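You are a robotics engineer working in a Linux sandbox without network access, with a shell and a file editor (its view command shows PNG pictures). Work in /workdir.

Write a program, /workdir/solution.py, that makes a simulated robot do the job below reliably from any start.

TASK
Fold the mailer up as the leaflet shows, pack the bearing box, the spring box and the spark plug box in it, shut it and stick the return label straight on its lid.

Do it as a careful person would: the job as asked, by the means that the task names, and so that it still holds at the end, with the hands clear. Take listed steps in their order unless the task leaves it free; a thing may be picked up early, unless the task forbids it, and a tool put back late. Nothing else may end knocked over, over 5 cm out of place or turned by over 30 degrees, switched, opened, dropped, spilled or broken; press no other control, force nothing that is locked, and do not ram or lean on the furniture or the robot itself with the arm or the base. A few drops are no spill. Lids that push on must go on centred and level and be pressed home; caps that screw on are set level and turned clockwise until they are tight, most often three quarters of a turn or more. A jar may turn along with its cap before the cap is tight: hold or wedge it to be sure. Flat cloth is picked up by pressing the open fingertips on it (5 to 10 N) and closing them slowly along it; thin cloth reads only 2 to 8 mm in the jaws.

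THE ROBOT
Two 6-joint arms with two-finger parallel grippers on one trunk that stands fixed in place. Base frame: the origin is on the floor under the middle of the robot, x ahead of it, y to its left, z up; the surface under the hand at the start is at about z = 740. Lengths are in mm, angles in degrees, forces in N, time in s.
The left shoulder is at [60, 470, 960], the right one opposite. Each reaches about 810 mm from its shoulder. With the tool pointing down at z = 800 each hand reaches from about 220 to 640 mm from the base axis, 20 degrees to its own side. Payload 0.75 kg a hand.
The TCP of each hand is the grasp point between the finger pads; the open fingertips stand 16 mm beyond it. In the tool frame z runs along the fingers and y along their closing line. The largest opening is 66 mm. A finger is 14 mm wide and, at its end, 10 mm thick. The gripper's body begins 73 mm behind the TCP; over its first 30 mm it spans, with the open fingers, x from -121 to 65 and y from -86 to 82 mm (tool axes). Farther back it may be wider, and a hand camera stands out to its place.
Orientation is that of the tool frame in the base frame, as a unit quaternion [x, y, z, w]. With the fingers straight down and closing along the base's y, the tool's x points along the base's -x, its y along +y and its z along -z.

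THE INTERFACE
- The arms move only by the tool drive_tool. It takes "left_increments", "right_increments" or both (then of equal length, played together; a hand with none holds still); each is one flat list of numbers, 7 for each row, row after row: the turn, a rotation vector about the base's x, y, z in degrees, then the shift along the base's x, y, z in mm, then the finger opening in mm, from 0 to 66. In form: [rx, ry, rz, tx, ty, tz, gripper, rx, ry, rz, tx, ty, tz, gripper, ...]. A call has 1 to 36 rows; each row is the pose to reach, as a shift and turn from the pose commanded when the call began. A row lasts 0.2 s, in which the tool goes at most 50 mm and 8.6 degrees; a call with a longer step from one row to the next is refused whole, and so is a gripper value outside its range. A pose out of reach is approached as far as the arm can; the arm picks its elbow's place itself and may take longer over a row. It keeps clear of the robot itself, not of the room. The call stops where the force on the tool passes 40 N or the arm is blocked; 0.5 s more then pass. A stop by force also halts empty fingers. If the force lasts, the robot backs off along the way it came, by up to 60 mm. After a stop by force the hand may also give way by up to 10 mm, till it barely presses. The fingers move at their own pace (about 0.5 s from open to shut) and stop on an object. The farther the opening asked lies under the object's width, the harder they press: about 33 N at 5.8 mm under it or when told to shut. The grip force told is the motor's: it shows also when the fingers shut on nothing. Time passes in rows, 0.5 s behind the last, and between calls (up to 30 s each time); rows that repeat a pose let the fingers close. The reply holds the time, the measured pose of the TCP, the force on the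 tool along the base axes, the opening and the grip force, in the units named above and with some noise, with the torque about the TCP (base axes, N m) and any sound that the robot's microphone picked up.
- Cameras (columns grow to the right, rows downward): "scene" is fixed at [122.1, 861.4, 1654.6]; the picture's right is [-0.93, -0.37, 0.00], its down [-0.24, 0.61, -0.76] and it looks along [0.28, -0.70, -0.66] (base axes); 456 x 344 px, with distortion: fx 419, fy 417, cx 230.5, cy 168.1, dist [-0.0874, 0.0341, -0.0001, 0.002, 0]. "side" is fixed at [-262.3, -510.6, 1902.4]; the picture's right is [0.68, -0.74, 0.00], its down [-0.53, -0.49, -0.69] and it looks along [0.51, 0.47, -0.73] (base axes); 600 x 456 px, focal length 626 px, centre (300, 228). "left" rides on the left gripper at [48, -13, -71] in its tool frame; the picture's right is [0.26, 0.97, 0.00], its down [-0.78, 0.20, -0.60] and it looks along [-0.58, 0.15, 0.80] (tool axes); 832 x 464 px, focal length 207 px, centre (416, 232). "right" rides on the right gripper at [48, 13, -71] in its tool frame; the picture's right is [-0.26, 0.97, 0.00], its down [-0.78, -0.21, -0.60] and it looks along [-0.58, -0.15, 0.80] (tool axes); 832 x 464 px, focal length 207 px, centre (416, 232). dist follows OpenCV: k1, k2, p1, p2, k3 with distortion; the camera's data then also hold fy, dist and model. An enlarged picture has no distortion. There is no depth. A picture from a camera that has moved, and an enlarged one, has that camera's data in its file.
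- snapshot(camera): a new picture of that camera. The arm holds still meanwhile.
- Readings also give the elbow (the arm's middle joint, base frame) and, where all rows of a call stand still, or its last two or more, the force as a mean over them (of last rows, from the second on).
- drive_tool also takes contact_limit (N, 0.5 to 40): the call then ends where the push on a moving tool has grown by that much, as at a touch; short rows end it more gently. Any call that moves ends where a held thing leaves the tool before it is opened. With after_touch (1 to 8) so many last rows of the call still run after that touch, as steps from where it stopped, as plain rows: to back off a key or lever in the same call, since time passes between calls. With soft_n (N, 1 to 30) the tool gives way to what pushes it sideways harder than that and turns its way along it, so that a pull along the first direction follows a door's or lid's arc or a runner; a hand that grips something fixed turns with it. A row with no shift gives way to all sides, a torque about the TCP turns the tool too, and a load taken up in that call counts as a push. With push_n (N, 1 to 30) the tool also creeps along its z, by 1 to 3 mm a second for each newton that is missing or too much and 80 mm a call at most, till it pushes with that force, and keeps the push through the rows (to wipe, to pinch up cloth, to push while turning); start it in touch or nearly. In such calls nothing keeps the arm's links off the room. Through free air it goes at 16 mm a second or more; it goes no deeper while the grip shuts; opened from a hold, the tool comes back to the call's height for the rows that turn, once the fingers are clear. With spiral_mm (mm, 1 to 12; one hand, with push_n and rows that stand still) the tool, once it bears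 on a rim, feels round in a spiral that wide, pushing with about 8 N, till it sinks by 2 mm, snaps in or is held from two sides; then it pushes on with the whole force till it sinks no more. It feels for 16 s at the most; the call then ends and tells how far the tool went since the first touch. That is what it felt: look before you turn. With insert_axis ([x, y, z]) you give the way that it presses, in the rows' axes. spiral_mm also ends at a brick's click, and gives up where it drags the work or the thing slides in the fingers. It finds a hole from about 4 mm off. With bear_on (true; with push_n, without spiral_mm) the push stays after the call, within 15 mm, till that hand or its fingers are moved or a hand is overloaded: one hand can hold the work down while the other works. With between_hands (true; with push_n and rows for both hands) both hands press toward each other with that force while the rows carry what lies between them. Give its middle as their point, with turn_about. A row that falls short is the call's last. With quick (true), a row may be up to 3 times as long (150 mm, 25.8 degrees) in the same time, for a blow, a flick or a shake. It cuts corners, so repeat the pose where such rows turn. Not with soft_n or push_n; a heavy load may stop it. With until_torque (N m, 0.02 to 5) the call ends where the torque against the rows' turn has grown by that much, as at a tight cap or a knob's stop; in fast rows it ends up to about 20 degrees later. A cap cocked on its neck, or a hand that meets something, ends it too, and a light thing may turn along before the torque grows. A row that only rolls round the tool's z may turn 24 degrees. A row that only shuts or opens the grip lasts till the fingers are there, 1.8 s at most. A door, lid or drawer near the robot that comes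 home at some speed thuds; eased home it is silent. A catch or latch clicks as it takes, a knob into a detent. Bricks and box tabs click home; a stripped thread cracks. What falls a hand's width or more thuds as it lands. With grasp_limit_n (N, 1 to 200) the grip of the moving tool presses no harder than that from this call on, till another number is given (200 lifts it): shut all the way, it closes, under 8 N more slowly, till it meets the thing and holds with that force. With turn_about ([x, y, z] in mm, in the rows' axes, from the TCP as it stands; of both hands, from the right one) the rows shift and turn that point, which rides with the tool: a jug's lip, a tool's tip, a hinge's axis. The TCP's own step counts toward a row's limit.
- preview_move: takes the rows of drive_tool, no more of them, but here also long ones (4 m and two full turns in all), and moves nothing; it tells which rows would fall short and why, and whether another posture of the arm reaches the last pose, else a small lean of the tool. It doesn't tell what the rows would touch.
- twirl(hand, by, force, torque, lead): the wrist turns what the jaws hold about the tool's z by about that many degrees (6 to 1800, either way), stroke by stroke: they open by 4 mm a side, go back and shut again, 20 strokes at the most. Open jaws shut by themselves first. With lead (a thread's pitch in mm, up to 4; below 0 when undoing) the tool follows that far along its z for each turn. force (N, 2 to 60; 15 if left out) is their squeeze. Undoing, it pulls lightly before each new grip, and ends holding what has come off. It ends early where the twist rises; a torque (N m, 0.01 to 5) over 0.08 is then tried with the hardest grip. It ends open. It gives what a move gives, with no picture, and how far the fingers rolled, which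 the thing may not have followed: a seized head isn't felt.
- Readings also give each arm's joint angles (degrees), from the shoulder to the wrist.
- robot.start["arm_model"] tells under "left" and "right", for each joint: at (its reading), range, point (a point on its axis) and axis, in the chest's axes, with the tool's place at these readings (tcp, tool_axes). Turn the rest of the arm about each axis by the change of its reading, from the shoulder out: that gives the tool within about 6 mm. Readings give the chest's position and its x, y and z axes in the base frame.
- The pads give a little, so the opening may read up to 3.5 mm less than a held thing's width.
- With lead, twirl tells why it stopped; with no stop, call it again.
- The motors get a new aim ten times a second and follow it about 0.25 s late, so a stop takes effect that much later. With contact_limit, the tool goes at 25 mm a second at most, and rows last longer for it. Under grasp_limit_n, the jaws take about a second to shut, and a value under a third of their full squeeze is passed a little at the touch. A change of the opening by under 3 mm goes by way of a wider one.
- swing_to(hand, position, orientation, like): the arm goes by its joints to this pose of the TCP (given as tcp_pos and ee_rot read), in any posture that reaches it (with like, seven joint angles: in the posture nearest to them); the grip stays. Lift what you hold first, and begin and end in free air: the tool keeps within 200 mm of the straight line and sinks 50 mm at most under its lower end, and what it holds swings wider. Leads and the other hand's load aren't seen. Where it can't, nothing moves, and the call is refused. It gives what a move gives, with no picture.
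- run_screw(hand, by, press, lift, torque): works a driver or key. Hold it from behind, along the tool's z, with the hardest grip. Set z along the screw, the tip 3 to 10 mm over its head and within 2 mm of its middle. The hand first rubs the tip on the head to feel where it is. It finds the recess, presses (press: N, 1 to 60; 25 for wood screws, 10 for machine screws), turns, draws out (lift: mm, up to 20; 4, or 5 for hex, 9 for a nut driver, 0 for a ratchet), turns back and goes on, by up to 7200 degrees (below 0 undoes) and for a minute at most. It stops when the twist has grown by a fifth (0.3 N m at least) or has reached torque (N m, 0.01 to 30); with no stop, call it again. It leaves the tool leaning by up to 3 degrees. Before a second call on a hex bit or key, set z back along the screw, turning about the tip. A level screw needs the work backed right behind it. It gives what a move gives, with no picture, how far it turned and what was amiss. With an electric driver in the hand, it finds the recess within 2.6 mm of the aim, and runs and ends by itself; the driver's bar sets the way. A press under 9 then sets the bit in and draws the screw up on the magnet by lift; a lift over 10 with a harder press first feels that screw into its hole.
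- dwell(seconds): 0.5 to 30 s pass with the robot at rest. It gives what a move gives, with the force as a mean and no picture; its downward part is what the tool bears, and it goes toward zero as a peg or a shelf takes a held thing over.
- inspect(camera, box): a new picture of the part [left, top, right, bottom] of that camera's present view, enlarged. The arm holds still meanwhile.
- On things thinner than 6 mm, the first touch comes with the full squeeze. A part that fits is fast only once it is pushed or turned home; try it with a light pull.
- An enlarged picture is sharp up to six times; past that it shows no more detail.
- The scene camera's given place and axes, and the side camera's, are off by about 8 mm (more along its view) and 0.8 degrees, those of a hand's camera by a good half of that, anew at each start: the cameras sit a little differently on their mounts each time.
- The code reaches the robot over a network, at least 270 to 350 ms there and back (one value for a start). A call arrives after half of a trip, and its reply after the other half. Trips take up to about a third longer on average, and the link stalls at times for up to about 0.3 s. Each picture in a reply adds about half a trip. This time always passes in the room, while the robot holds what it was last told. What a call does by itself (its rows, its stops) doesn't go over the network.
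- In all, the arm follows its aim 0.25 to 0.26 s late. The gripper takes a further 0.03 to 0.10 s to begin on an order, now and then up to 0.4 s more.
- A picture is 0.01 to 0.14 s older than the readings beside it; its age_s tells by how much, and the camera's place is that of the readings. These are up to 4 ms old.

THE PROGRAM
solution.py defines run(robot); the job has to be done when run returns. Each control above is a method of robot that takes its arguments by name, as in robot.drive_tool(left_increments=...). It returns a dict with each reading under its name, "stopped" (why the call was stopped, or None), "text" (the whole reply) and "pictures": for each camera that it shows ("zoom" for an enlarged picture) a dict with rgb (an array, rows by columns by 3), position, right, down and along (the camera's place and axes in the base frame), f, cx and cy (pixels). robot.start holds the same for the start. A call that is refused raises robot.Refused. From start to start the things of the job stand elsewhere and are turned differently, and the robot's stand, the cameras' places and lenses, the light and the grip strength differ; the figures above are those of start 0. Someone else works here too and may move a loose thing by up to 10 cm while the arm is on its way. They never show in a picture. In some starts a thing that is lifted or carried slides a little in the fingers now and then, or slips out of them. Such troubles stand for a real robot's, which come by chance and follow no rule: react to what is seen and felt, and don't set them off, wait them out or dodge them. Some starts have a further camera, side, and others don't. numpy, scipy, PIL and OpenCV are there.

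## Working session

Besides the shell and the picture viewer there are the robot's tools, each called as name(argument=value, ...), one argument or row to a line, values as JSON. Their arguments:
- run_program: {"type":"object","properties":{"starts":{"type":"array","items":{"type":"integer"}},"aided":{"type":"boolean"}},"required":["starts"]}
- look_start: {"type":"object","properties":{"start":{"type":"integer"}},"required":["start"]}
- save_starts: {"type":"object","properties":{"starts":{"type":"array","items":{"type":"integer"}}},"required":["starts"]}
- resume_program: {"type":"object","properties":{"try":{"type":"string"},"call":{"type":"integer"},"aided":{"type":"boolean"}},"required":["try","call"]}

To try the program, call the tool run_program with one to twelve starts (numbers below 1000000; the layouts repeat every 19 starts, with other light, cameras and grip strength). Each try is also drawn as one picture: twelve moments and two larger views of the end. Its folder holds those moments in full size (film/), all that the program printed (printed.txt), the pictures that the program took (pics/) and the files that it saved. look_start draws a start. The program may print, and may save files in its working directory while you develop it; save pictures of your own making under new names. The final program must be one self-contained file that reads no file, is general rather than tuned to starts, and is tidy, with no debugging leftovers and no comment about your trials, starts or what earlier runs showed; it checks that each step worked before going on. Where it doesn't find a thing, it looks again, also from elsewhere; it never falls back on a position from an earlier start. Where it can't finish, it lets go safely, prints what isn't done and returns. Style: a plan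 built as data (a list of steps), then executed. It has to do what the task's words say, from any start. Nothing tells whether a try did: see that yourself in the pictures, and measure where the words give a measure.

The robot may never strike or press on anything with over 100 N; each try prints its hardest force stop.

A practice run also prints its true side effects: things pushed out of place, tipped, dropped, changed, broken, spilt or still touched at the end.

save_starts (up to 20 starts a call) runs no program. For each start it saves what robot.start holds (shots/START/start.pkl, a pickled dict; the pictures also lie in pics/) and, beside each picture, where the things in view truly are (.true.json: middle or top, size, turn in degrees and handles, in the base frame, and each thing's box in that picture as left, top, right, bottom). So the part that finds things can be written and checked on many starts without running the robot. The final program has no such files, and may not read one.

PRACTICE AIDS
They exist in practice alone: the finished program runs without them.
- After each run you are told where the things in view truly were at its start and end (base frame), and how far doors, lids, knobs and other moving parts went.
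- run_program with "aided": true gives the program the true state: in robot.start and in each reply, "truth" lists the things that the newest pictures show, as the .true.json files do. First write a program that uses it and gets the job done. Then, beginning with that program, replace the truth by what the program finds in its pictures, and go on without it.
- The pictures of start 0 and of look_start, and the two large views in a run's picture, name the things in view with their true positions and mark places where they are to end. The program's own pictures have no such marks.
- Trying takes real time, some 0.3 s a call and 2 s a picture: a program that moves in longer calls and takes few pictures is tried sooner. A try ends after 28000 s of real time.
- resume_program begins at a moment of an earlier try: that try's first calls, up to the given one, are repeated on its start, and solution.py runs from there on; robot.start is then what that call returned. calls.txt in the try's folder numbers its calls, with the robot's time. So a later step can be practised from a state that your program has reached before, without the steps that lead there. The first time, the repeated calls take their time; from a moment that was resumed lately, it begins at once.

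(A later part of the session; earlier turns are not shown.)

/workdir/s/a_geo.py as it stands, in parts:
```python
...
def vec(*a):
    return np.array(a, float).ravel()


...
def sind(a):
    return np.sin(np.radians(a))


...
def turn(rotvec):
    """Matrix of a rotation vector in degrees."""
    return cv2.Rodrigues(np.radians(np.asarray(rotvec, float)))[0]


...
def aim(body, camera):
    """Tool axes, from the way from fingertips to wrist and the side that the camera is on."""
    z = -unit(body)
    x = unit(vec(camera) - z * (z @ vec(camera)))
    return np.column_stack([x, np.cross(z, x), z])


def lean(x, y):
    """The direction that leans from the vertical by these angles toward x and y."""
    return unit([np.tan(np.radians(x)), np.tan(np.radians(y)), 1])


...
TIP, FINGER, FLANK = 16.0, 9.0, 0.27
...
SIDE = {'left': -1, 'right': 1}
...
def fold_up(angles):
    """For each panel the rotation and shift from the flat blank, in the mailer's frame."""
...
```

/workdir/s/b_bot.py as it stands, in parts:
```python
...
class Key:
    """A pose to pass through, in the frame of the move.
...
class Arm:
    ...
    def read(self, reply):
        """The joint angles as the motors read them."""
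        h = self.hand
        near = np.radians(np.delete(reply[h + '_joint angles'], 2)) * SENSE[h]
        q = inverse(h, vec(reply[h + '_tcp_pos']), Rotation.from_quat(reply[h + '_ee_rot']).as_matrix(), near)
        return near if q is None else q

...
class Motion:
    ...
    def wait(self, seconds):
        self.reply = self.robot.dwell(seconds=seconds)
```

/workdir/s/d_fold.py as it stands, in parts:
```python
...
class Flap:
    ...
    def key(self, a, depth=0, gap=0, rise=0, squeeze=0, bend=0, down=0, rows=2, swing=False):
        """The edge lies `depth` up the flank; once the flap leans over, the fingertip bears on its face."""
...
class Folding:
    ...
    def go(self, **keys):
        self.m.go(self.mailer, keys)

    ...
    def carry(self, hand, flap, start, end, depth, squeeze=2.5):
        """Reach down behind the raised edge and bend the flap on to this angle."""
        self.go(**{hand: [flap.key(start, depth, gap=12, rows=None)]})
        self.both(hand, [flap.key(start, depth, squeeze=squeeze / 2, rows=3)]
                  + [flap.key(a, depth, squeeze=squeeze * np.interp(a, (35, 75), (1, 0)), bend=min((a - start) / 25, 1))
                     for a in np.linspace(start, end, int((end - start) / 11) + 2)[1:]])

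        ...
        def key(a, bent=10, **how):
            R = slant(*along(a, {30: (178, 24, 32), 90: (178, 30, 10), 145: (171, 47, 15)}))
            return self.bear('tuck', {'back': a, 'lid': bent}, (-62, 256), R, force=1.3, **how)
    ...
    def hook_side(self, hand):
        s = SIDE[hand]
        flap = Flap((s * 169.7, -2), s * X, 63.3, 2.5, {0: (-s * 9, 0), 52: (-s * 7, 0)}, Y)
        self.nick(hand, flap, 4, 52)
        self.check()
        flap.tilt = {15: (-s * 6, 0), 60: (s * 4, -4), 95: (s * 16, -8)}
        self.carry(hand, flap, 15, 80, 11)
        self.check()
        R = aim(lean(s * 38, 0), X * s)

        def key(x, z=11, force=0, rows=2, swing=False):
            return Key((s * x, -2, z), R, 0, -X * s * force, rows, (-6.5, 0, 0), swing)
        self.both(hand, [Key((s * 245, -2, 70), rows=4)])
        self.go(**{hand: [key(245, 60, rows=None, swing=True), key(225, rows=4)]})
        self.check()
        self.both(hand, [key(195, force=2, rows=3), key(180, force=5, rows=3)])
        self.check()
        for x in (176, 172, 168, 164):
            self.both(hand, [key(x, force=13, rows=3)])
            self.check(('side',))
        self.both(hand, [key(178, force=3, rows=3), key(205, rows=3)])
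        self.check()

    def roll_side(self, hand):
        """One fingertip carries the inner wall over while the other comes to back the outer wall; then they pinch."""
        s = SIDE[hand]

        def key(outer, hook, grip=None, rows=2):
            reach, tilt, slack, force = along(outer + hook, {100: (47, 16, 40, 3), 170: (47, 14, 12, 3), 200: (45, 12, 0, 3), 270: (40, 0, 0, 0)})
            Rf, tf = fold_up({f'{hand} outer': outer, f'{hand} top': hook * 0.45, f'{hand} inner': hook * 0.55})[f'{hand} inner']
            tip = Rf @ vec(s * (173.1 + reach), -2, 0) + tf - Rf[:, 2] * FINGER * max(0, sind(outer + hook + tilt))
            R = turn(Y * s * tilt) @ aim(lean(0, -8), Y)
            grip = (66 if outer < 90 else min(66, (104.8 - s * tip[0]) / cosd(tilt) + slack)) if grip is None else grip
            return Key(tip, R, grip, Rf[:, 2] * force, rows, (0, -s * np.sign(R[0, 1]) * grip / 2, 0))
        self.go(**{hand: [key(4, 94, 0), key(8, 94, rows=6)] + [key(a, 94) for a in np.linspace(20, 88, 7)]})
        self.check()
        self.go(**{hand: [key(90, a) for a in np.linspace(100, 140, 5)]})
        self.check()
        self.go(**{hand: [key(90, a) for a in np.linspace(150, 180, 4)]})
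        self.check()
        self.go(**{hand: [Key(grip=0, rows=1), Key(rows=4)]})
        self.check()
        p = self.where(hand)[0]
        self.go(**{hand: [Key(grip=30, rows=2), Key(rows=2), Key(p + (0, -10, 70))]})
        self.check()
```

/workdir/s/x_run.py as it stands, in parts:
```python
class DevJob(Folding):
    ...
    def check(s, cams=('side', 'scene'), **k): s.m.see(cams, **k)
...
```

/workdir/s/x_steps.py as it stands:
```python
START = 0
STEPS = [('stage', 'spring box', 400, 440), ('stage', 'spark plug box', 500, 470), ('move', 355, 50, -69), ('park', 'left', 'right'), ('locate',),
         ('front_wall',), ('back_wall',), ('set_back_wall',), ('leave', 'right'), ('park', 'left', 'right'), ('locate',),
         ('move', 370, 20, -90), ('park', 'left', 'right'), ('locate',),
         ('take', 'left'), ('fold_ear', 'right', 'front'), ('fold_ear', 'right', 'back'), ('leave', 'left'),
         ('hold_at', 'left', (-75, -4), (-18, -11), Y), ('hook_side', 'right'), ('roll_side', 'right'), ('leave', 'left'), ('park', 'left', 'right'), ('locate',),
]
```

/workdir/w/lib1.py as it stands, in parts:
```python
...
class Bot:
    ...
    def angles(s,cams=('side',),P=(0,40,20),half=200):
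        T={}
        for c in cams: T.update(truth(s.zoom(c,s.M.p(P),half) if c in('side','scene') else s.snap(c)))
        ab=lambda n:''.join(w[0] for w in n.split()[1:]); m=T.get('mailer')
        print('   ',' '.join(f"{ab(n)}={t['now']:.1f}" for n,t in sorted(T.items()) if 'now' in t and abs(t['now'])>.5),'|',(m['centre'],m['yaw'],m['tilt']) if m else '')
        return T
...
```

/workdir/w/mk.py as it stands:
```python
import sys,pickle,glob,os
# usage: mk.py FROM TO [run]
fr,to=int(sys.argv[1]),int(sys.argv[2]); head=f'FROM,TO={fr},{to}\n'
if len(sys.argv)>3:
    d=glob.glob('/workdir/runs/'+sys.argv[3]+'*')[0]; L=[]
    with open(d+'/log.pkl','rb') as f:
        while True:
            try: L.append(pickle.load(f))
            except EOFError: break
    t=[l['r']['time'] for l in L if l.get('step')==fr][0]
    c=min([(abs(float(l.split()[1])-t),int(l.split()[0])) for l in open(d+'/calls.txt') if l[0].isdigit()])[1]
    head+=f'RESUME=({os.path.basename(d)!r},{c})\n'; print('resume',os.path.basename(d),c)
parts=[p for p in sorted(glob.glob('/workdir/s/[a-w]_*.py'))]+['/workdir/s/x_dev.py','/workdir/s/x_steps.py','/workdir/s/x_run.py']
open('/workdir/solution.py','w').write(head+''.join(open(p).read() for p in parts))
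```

resume_program(
  try="035_start0",
  call=80,
  aided=true,
)

```text
start 0: the program ran to its end; ended at 346 s after 29 calls; force stops 0; side effects: return box is still touched; picture: runs/043_start0/film.png
truly, at the start (base frame, mm): mailer middle [374.0, -22.0, 741.0], turned -84.0 degrees; bearing box middle [595.0, 392.0, 749.0], turned -48.0 degrees; mailer inside top [378.0, -21.0, 743.0], turned -84.0 degrees; spring box middle [424.0, 280.0, 749.0], turned 48.0 degrees; spark plug box middle [605.0, 232.0, 751.0], turned 101.0 degrees; return label middle [554.0, -312.0, 815.0], turned -120.0 degrees; mailer front wall middle [287.0, -30.0, 741.0], turned to 0.0 degrees (shut 90.0, open 0.0); mailer right outer wall middle [388.0, -156.0, 741.0], turned to -0.0 degrees (shut 90.0, open 0.0); mailer right front ear middle [300.0, -155.0, 741.0], turned to -0.0 degrees (shut 90.0, open 0.0); mailer right wall top middle [391.0, -191.0, 741.0], turned to 0.0 degrees (shut 90.0, open 0.0); mailer back wall middle [462.0, -13.0, 741.0], turned to -0.0 degrees (shut 90.0, open 0.0); mailer right back ear middle [473.0, -138.0, 741.0], turned to 0.0 degrees (shut 90.0, open 0.0); mailer right inner wall middle [394.0, -225.0, 741.0], turned to 0.0 degrees (shut 90.0, open 0.0); mailer left front ear middle [276.0, 94.0, 741.0], turned to -0.0 degrees (shut 90.0, open 0.0); mailer left outer wall middle [361.0, 113.0, 741.0], turned to -0.0 degrees (shut 90.0, open 0.0); mailer left back ear middle [448.0, 111.0, 741.0], turned to 0.0 degrees (shut 90.0, open 0.0)
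truly, at the end (base frame, mm): mailer middle [383.0, 36.0, 741.0], turned -82.0 degrees; bearing box middle [595.0, 392.0, 749.0], turned -48.0 degrees; mailer inside top [386.0, 36.0, 743.0], turned -82.0 degrees; spring box middle [408.0, 439.0, 749.0], turned 47.0 degrees; spark plug box middle [505.0, 467.0, 751.0], turned 101.0 degrees; return label middle [554.0, -312.0, 815.0], turned -120.0 degrees; mailer right inner wall middle [411.0, -160.0, 762.0], turned to 30.0 degrees (shut 90.0, open 0.0); mailer left outer wall middle [363.0, 169.0, 742.0], turned to 0.1 degrees (shut 90.0, open 0.0); mailer right wall top middle [407.0, -132.0, 743.0], turned to 6.9 degrees (shut 90.0, open 0.0); mailer left front ear middle [298.0, 150.0, 769.0], turned to -5.4 degrees (shut 90.0, open 0.0); mailer left back ear middle [433.0, 169.0, 769.0], turned to -1.0 degrees (shut 90.0, open 0.0); mailer front wall middle [317.0, 26.0, 771.0], turned to 72.3 degrees (shut 90.0, open 0.0); mailer left wall top middle [358.0, 204.0, 742.0], turned to -0.1 degrees (shut 90.0, open 0.0); mailer right outer wall middle [402.0, -98.0, 742.0], turned to 0.8 degrees (shut 90.0, open 0.0); mailer back wall middle [451.0, 46.0, 771.0], turned to 66.9 degrees (shut 90.0, open 0.0); mailer left inner wall middle [354.0, 238.0, 742.0], turned to 0.1 degrees (shut 90.0, open 0.0)
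truly, parts that move: mailer front wall turns from 90 (shut) to 0 (open) degrees: 0 at the start, 0 to 72.3 on the way, 72.3 at the end; mailer right outer wall turns from 90 (shut) to 0 (open) degrees: -0 at the start, -0.1 to 4.2 on the way, 0.8 at the end; mailer right front ear turns from 90 (shut) to 0 (open) degrees: -0 at the start, -0 to 97.7 on the way, 97.7 at the end; mailer right wall top turns from 90 (shut) to 0 (open) degrees: 0 at the start, -0.1 to 18.9 on the way, 6.9 at the end; mailer back wall turns from 90 (shut) to 0 (open) degrees: -0 at the start, -0 to 66.9 on the way, 66.9 at the end; mailer right back ear turns from 90 (shut) to 0 (open) degrees: 0 at the start, 0 to 82.4 on the way, 82.2 at the end; mailer right inner wall turns from 90 (shut) to 0 (open) degrees: 0 at the start, 0 to 55.8 on the way, 30 at the end; mailer left front ear turns from 90 (shut) to 0 (open) degrees: -0 at the start, -5.4 to -0 on the way, -5.4 at the end
    rbe=82 lfe=-5 rfe=98 | ([380.0, 26.0, 741.0], -84.0, 0) [376.3  26.7 -84.1]
== 18 hold_at left (-75, -4) (-18, -11) [0. 1. 0.]
t306 l[-74,-4,4] e[1,0,-1] r[249,-40,170] e[-1,0,0]
== 19 hook_side right
t311 r[248,-3,1] e[2,-1,-1]
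t317 r[249,0,27] e[-1,2,1] l[-75,-4,4] e[0,0,-1]
    ri=12 lfe=-5 rt=5 front=72 back=67 | ([380.0, 26.0, 741.0], -84.0, 0) 
t319 r[255,-3,7] e[-2,-1,0]
t323 r[191,-1,52] e[-1,0,1] l[-75,-4,4] e[0,0,-1]
    ri=56 rt=19 lfe=-5 ro=4 front=72 rbe=82 rfe=98 | ([381.0, 26.0, 741.0], -84.0, 0) 
t326 r[245,-3,70] e[0,-1,0] l[-75,-4,4] e[0,0,-1]
t331 r[230,-2,6] e[0,0,-1]
    ri=26 rt=6 lfe=-5 front=72 back=67 | ([381.0, 26.0, 741.0], -84.0, 0) 
t334 r[194,8,13] e[9,10,6] l[-77,-3,4] e[-2,1,0]
    ri=50 lfe=-5 front=72 back=67 rbe=82 | ([383.0, 30.0, 741.0], -82.0, 0) 
t337 r[188,9,17] e[7,11,10] l[-76,-3,4] e[-1,1,0]
    ri=54 lfe=-5 front=72 back=67 rbe=82 | ([383.0, 31.0, 741.0], -82.0, 0) 
t339 r[187,10,17] e[10,12,10] l[-76,-3,4] e[-1,1,-1]
    ri=55 lfe=-5 front=72 back=67 rbe=82 | ([383.0, 32.0, 742.0], -82.0, 0) 
t341 r[185,11,17] e[12,13,10] l[-76,-3,4] e[-1,1,-1]
    ri=55 lfe=-5 front=72 back=67 rbe=82 | ([384.0, 34.0, 741.0], -82.0, 0) 
t343 r[183,12,17] e[14,14,10] l[-77,-3,4] e[-2,1,-1]
    ri=56 lfe=-5 front=72 back=67 rbe=82 | ([384.0, 35.0, 741.0], -81.0, 0) 
t345 r[210,-1,10] e[0,1,3] l[-76,-4,4] e[-1,0,-1]
    ri=30 rt=7 lfe=-5 front=72 back=67 | ([383.0, 36.0, 741.0], -82.0, 0)
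```

```bash
cd /workdir; python3 - <<'E'
p='s/d_fold.py'; t=open(p).read()
a=t.index("        self.carry(hand, flap, 15, 80, 11)"); b=t.index("    def roll_side")
t=t[:a]+"        self.carry(hand, flap, 15, 98, 11)\n\n"+t[b:]
a=t.index("        self.go(**{hand: [key(90, a) for a in np.linspace(100, 140, 5)]})")
t=t[:a]+'''        self.go(**{hand: [key(90, a) for a in np.linspace(100, 115, 2)]})

        def die(z, grip, tilt, force, rows=3):
            R = turn(Y * s * tilt) @ aim(lean(0, -8), Y)
            return Key((s * 104.8, -2, z), R, grip, -Z * force, rows, (0, s * np.sign(R[0, 1]) * grip / 2, 0))
        for k in ([die(55, 28, 18, 5), die(58, 17, 18, 8)], [die(54, 16, 12, 13)], [die(48, 15, 6, 13)], [die(40, 14, 0, 10)], [die(25, 13, 0, 6)]):
            self.go(**{hand: k})
            self.check(('side', 'scene'))
        self.go(**{hand: [Key(grip=0, rows=1), Key(rows=4)]})
        self.check()
        self.go(**{hand: [die(25, 26, 0, 0), die(25, 26, 0, 0), die(95, 26, 0, 0)]})
        self.check()
'''
open(p,'w').write(t)
E
python3 w/mk.py 18 21 035
```

```text
resume 035_start0 80
```

resume_program(
  try="035_start0",
  call=80,
  aided=true,
)

```text
start 0: the program ran to its end; ended at 348 s after 30 calls; force stops 1, the hardest at 56 N; side effects: return box is still touched; return box right side is still touched; return box right inner is still touched; picture: runs/044_start0/film.png
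truly, at the start (base frame, mm): mailer middle [374.0, -22.0, 741.0], turned -84.0 degrees; bearing box middle [595.0, 392.0, 749.0], turned -48.0 degrees; mailer inside top [378.0, -21.0, 743.0], turned -84.0 degrees; spring box middle [424.0, 280.0, 749.0], turned 48.0 degrees; spark plug box middle [605.0, 232.0, 751.0], turned 101.0 degrees; return label middle [554.0, -312.0, 815.0], turned -120.0 degrees; mailer front wall middle [287.0, -30.0, 741.0], turned to 0.0 degrees (shut 90.0, open 0.0); mailer right outer wall middle [388.0, -156.0, 741.0], turned to -0.0 degrees (shut 90.0, open 0.0); mailer right front ear middle [300.0, -155.0, 741.0], turned to -0.0 degrees (shut 90.0, open 0.0); mailer right wall top middle [391.0, -191.0, 741.0], turned to 0.0 degrees (shut 90.0, open 0.0); mailer back wall middle [462.0, -13.0, 741.0], turned to -0.0 degrees (shut 90.0, open 0.0); mailer right back ear middle [473.0, -138.0, 741.0], turned to 0.0 degrees (shut 90.0, open 0.0); mailer right inner wall middle [394.0, -225.0, 741.0], turned to 0.0 degrees (shut 90.0, open 0.0); mailer left front ear middle [276.0, 94.0, 741.0], turned to -0.0 degrees (shut 90.0, open 0.0); mailer left outer wall middle [361.0, 113.0, 741.0], turned to -0.0 degrees (shut 90.0, open 0.0); mailer left back ear middle [448.0, 111.0, 741.0], turned to 0.0 degrees (shut 90.0, open 0.0)
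truly, at the end (base frame, mm): mailer middle [382.0, 26.0, 742.0], turned -83.0 degrees; bearing box middle [595.0, 392.0, 749.0], turned -48.0 degrees; mailer inside top [386.0, 27.0, 743.0], turned -83.0 degrees; spring box middle [408.0, 439.0, 749.0], turned 47.0 degrees; spark plug box middle [505.0, 467.0, 751.0], turned 101.0 degrees; return label middle [554.0, -312.0, 815.0], turned -120.0 degrees; mailer right wall top middle [394.0, -73.0, 808.0], turned to 19.2 degrees (shut 90.0, open 0.0); mailer right inner wall middle [391.0, -50.0, 789.0], turned to 114.0 degrees (shut 90.0, open 0.0); mailer right outer wall middle [394.0, -75.0, 774.0], turned to 91.5 degrees (shut 90.0, open 0.0); mailer right front ear middle [352.0, -76.0, 778.0], turned to 93.9 degrees (shut 90.0, open 0.0); mailer left outer wall middle [366.0, 161.0, 742.0], turned to 0.3 degrees (shut 90.0, open 0.0); mailer right back ear middle [439.0, -66.0, 779.0], turned to 93.6 degrees (shut 90.0, open 0.0); mailer left front ear middle [300.0, 143.0, 769.0], turned to -5.4 degrees (shut 90.0, open 0.0); mailer left back ear middle [435.0, 159.0, 769.0], turned to -1.0 degrees (shut 90.0, open 0.0); mailer left wall top middle [362.0, 195.0, 742.0], turned to -0.1 degrees (shut 90.0, open 0.0); mailer front wall middle [316.0, 19.0, 771.0], turned to 72.2 degrees (shut 90.0, open 0.0)
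truly, parts that move: mailer front wall turns from 90 (shut) to 0 (open) degrees: 0 at the start, 0 to 72.3 on the way, 72.2 at the end; mailer right outer wall turns from 90 (shut) to 0 (open) degrees: -0 at the start, -0 to 92.3 on the way, 91.5 at the end; mailer right front ear turns from 90 (shut) to 0 (open) degrees: -0 at the start, -0 to 97.7 on the way, 93.9 at the end; mailer right wall top turns from 90 (shut) to 0 (open) degrees: 0 at the start, -0.1 to 23 on the way, 19.2 at the end; mailer back wall turns from 90 (shut) to 0 (open) degrees: -0 at the start, -0 to 66.8 on the way, 66.8 at the end; mailer right back ear turns from 90 (shut) to 0 (open) degrees: 0 at the start, 0 to 95.9 on the way, 93.6 at the end; mailer right inner wall turns from 90 (shut) to 0 (open) degrees: 0 at the start, 0 to 115.7 on the way, 114 at the end; mailer left front ear turns from 90 (shut) to 0 (open) degrees: -0 at the start, -5.4 to -0 on the way, -5.4 at the end
    rbe=82 lfe=-5 rfe=98 | ([380.0, 26.0, 741.0], -84.0, 0) [376.3  26.7 -84.1]
== 18 hold_at left (-75, -4) (-18, -11) [0. 1. 0.]
t307 l[-75,-5,4] e[0,-1,-1] r[249,-40,170] e[-1,0,0]
== 19 hook_side right
t311 r[248,-3,1] e[1,-1,-1]
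t317 r[248,0,27] e[-1,2,1] l[-75,-5,4] e[0,-1,-1]
    ri=9 lfe=-5 rt=6 front=72 back=67 | ([380.0, 26.0, 741.0], -84.0, 0) 
t319 r[255,-3,6] e[-2,-1,0]
t324 r[172,-1,52] e[-1,1,1] l[-75,-5,4] e[0,-1,-1]
== 20 roll_side right
t329 r[89,-3,59] e[2,-1,-3] g66
    rt=19 ri=79 ro=92 rfe=98 rbe=94 lfe=-5 front=72 | ([381.0, 26.0, 741.0], -84.0, 0) 
t332 r[83,-2,45] e[2,0,-1] g49
t334 r[95,-4,56] e[-2,-2,-4] g19
    rt=16 ri=115 ro=90 rfe=90 rbe=89 lfe=-5 front=72 | ([381.0, 26.0, 741.0], -84.0, 0) 
t337 r[95,-4,57] e[-2,-2,2] g18
    rt=19 ri=114 ro=90 rfe=90 rbe=90 lfe=-5 front=72 | ([381.0, 26.0, 741.0], -84.0, 0) 
t340 r[93,-4,57] e[-5,-2,8] g18
    rt=20 ri=112 ro=92 rfe=95 rbe=95 lfe=-5 front=72 | ([381.0, 26.0, 741.0], -84.0, 0) 
t343 r[92,-3,57] e[-6,-1,17] g18
    rt=23 ri=110 ro=92 rfe=96 rbe=96 lfe=-5 front=72 | ([381.0, 26.0, 741.0], -84.0, 0) 
t347 r[92,-2,58] e[0,0,0] g18
FAILED stopped in row 3 (right hand): the force on the tool passed its limit at 56 N (the readings are from after the stop); the commanded pose is now the measured one
    rt=20 ri=114 ro=92 rfe=94 rbe=94 lfe=-5 front=72 | ([382.0, 26.0, 742.0], -83.0, 0)
```

```bash
cd /workdir
python3 - <<'E'
p='s/d_fold.py'; t=open(p).read()
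t=t[:t.index("    def roll_side")]+'''    def side_key(self, hand, angles, reach, tilt, grip, push, gap=0, rows=2):
        """The inner fingertip bears on the inner wall this far from its hinge; angles: outer wall, top, inner wall."""
        s = SIDE[hand]
        Rf, tf = fold_up({f'{hand} {panel}': a for panel, a in zip(('outer', 'top', 'inner'), angles)})[f'{hand} inner']
        tip = Rf @ vec(s * (173.1 + reach), -2, 0) + tf - Rf[:, 2] * (gap + FINGER * max(0, sind(sum(angles) + tilt)))
        R = turn(Y * s * tilt) @ aim(lean(0, -8), Y)
        return Key(tip, R, grip, Rf[:, 2] * push, rows, (0, -s * np.sign(R[0, 1]) * grip / 2, 0))

    def raise_side(self, hand):
        key = lambda *a, **how: self.side_key(hand, a, 47, 16, 0, 0 if how else 3, **how)
        self.go(**{hand: [key(a, 19, 75) for a in np.linspace(5, 95, 9)]})
        self.check()
        self.m.wait(5)
        self.go(**{hand: [key(*a, gap=1, rows=1) for a in np.linspace((95, 19, 70), (50, 7, 42), 9)] + [key(50, 7, 42, gap=20)]})
        self.check()

    def roll_side(self, hand):
        """One fingertip presses the fold over while the other comes to back the outer wall; then they pinch."""
        s = SIDE[hand]
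        rest = [self.angles[f'{hand} {panel}'] for panel in ('outer', 'top', 'inner')]
        key = lambda a, force, grip=24, tilt=20, reach=11, **how: self.side_key(hand, a, reach, tilt, grip, force, **how)
        self.go(**{hand: [key(rest, 0, gap=15, rows=4), key(rest, 0)] + [key(a, 2.5) for a in np.linspace(rest, (92, 10, 48), 5)[1:]]})
        self.check()
        for a, force in (((92, 20, 60), 9), ((92, 35, 65), 14), ((91, 55, 65), 16), ((90, 70, 65), 16)):
            k = key(a, 0, rows=3)
            k.push = vec(-s * 2, 0, -force)
            self.go(**{hand: [k]})
            self.check()
'''
open(p,'w').write(t)
E
sed -i "s/('hook_side', 'right'), /('hook_side', 'right'), ('raise_side', 'right'), /" s/x_steps.py; python3 w/mk.py 18 22 035
```

```text
resume 035_start0 80
```

resume_program(
  try="035_start0",
  call=80,
  aided=true,
)

```text
start 0: the program ran to its end; ended at 354 s after 31 calls; force stops 0; side effects: return box is still touched; return box right inner is still touched; picture: runs/045_start0/film.png
truly, at the start (base frame, mm): mailer middle [374.0, -22.0, 741.0], turned -84.0 degrees; bearing box middle [595.0, 392.0, 749.0], turned -48.0 degrees; mailer inside top [378.0, -21.0, 743.0], turned -84.0 degrees; spring box middle [424.0, 280.0, 749.0], turned 48.0 degrees; spark plug box middle [605.0, 232.0, 751.0], turned 101.0 degrees; return label middle [554.0, -312.0, 815.0], turned -120.0 degrees; mailer front wall middle [287.0, -30.0, 741.0], turned to 0.0 degrees (shut 90.0, open 0.0); mailer right outer wall middle [388.0, -156.0, 741.0], turned to -0.0 degrees (shut 90.0, open 0.0); mailer right front ear middle [300.0, -155.0, 741.0], turned to -0.0 degrees (shut 90.0, open 0.0); mailer right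 wall top middle [391.0, -191.0, 741.0], turned to 0.0 degrees (shut 90.0, open 0.0); mailer back wall middle [462.0, -13.0, 741.0], turned to -0.0 degrees (shut 90.0, open 0.0); mailer right back ear middle [473.0, -138.0, 741.0], turned to 0.0 degrees (shut 90.0, open 0.0); mailer right inner wall middle [394.0, -225.0, 741.0], turned to 0.0 degrees (shut 90.0, open 0.0); mailer left front ear middle [276.0, 94.0, 741.0], turned to -0.0 degrees (shut 90.0, open 0.0); mailer left outer wall middle [361.0, 113.0, 741.0], turned to -0.0 degrees (shut 90.0, open 0.0); mailer left back ear middle [448.0, 111.0, 741.0], turned to 0.0 degrees (shut 90.0, open 0.0)
truly, at the end (base frame, mm): mailer middle [381.0, 26.0, 741.0], turned -84.0 degrees; bearing box middle [595.0, 392.0, 749.0], turned -48.0 degrees; mailer inside top [385.0, 27.0, 743.0], turned -84.0 degrees; spring box middle [408.0, 439.0, 749.0], turned 47.0 degrees; spark plug box middle [505.0, 467.0, 751.0], turned 101.0 degrees; return label middle [554.0, -312.0, 815.0], turned -120.0 degrees; mailer right wall top middle [391.0, -66.0, 807.0], turned to 26.1 degrees (shut 90.0, open 0.0); mailer right inner wall middle [387.0, -37.0, 794.0], turned to 85.3 degrees (shut 90.0, open 0.0); mailer right outer wall middle [391.0, -72.0, 773.0], turned to 97.9 degrees (shut 90.0, open 0.0); mailer right front ear middle [346.0, -66.0, 777.0], turned to 118.4 degrees (shut 90.0, open 0.0); mailer left outer wall middle [366.0, 160.0, 742.0], turned to 0.0 degrees (shut 90.0, open 0.0); mailer right back ear middle [437.0, -60.0, 779.0], turned to 109.6 degrees (shut 90.0, open 0.0); mailer left front ear middle [299.0, 143.0, 769.0], turned to -5.4 degrees (shut 90.0, open 0.0); mailer left back ear middle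 [435.0, 158.0, 769.0], turned to -0.9 degrees (shut 90.0, open 0.0); mailer left wall top middle [362.0, 195.0, 742.0], turned to -0.1 degrees (shut 90.0, open 0.0); mailer front wall middle [315.0, 19.0, 771.0], turned to 72.2 degrees (shut 90.0, open 0.0)
truly, parts that move: mailer front wall turns from 90 (shut) to 0 (open) degrees: 0 at the start, 0 to 72.4 on the way, 72.2 at the end; mailer right outer wall turns from 90 (shut) to 0 (open) degrees: -0 at the start, -0 to 97.9 on the way, 97.9 at the end; mailer right front ear turns from 90 (shut) to 0 (open) degrees: -0 at the start, -0 to 118.8 on the way, 118.4 at the end; mailer right wall top turns from 90 (shut) to 0 (open) degrees: 0 at the start, -0.1 to 26.1 on the way, 26.1 at the end; mailer back wall turns from 90 (shut) to 0 (open) degrees: -0 at the start, -0 to 66.8 on the way, 66.8 at the end; mailer right back ear turns from 90 (shut) to 0 (open) degrees: 0 at the start, 0 to 109.6 on the way, 109.6 at the end; mailer right inner wall turns from 90 (shut) to 0 (open) degrees: 0 at the start, 0 to 88.1 on the way, 85.3 at the end; mailer left front ear turns from 90 (shut) to 0 (open) degrees: -0 at the start, -5.4 to -0 on the way, -5.4 at the end
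    rbe=82 lfe=-5 rfe=98 | ([380.0, 26.0, 741.0], -84.0, 0) [376.3  26.7 -84.1]
== 18 hold_at left (-75, -4) (-18, -11) [0. 1. 0.]
t306 l[-75,-5,4] e[0,-1,-1] r[250,-40,170] e[0,0,0]
== 19 hook_side right
t311 r[248,-2,1] e[1,0,-1]
t317 r[248,0,28] e[-1,2,1] l[-75,-5,4] e[0,-1,-1]
    ri=10 lfe=-5 rt=5 front=72 back=67 | ([380.0, 26.0, 741.0], -84.0, 0) 
t319 r[255,-3,6] e[-1,-1,0]
t324 r[172,-1,53] e[-1,1,2] l[-75,-5,4] e[0,-1,-1]
== 20 raise_side right
t328 r[51,-2,63] e[3,0,-2]
    ri=84 rt=20 ro=96 rfe=108 rbe=104 lfe=-5 front=72 | ([380.0, 26.0, 741.0], -84.0, 0) 
t338 r[169,-1,107] e[0,1,1]
    ri=48 rt=8 lfe=-5 front=72 ro=54 back=67 | ([380.0, 26.0, 741.0], -84.0, 0) 
== 21 roll_side right
t343 r[104,-3,72] e[1,-1,-3] g24
    rt=10 ri=53 ro=93 rfe=98 rbe=96 lfe=-5 front=72 | ([380.0, 26.0, 741.0], -84.0, 0) 
t345 r[97,-3,66] e[-2,-1,-3] g25
    rt=17 ri=75 ro=96 rfe=108 rbe=104 lfe=-5 front=72 | ([381.0, 26.0, 741.0], -84.0, 0) 
t348 r[95,-3,63] e[-2,-1,-2] g25
    rt=23 ri=88 ro=98 rfe=119 rbe=109 lfe=-5 front=72 | ([381.0, 26.0, 741.0], -84.0, 0) 
t350 r[93,-3,61] e[-5,-1,2] g26
    rt=25 ri=86 ro=98 rfe=119 rbe=110 lfe=-5 front=72 | ([381.0, 26.0, 741.0], -84.0, 0) 
t353 r[93,-3,61] e[-6,-1,5] g26
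    rt=26 ri=85 ro=98 rfe=118 rbe=110 lfe=-5 front=72 | ([381.0, 26.0, 741.0], -84.0, 0)
```

```bash
cd /workdir && ls -la s w && wc -l s/*.py w/*.py
```

```text
s:
total 60
drwxr-xr-x 2 agent agent  4096 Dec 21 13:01 .
drwxr-xr-x 8 agent agent  4096 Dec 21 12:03 ..
-rw-r--r-- 1 agent agent 10247 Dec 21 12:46 a_geo.py
-rw-r--r-- 1 agent agent  7102 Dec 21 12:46 b_bot.py
-rw-r--r-- 1 agent agent 11240 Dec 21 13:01 d_fold.py
-rw-r--r-- 1 agent agent  3973 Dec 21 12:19 x_dev.py
-rw-r--r-- 1 agent agent  4638 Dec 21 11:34 x_dry.py
-rw-r--r-- 1 agent agent  1606 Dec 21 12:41 x_run.py
-rw-r--r-- 1 agent agent   651 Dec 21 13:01 x_steps.py

w:
total 75476
drwxr-xr-x 2 agent agent     4096 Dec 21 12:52 .
drwxr-xr-x 8 agent agent     4096 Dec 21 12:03 ..
-rw-r--r-- 1 agent agent   119350 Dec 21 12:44 a.png
-rw-r--r-- 1 agent agent  1945906 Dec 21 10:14 b.png
-rw-r--r-- 1 agent agent     3944 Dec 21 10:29 cal.py
-rw-r--r-- 1 agent agent     1131 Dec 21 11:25 dry.py
-rw-r--r-- 1 agent agent     1110 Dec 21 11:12 exp.py
-rw-r--r-- 1 agent agent      729 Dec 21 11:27 f.txt
-rw-r--r-- 1 agent agent 75121891 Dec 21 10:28 fits.pkl
-rw-r--r-- 1 agent agent      906 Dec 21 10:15 geo.py
-rw-r--r-- 1 agent agent     1656 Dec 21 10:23 kin.py
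-rwxr-xr-x 1 agent agent      187 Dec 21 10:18 last.sh
-rw-r--r-- 1 agent agent     5561 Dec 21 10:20 lib0.py
-rw-r--r-- 1 agent agent    10293 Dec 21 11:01 lib1.py
-rw-r--r-- 1 agent agent      815 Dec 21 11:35 mk.py
-rw-r--r-- 1 agent agent      810 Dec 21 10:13 mont.py
-rw-r--r-- 1 agent agent      176 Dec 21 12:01 o1.txt
-rw-r--r-- 1 agent agent      251 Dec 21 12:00 o2.txt
-rwxr-xr-x 1 agent agent       67 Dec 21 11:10 p.sh
-rw-r--r-- 1 agent agent      261 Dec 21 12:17 steps_walls.py
-rw-r--r-- 1 agent agent      955 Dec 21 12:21 t.py
-rw-r--r-- 1 agent agent      633 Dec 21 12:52 t2.py
  267 s/a_geo.py
  151 s/b_bot.py
  205 s/d_fold.py
   55 s/x_dev.py
   78 s/x_dry.py
   27 s/x_run.py
    7 s/x_steps.py
   62 w/cal.py
   25 w/dry.py
   19 w/exp.py
   15 w/geo.py
   26 w/kin.py
  107 w/lib0.py
  169 w/lib1.py
   14 w/mk.py
   14 w/mont.py
    4 w/steps_walls.py
   29 w/t.py
   14 w/t2.py
 1288 total
```

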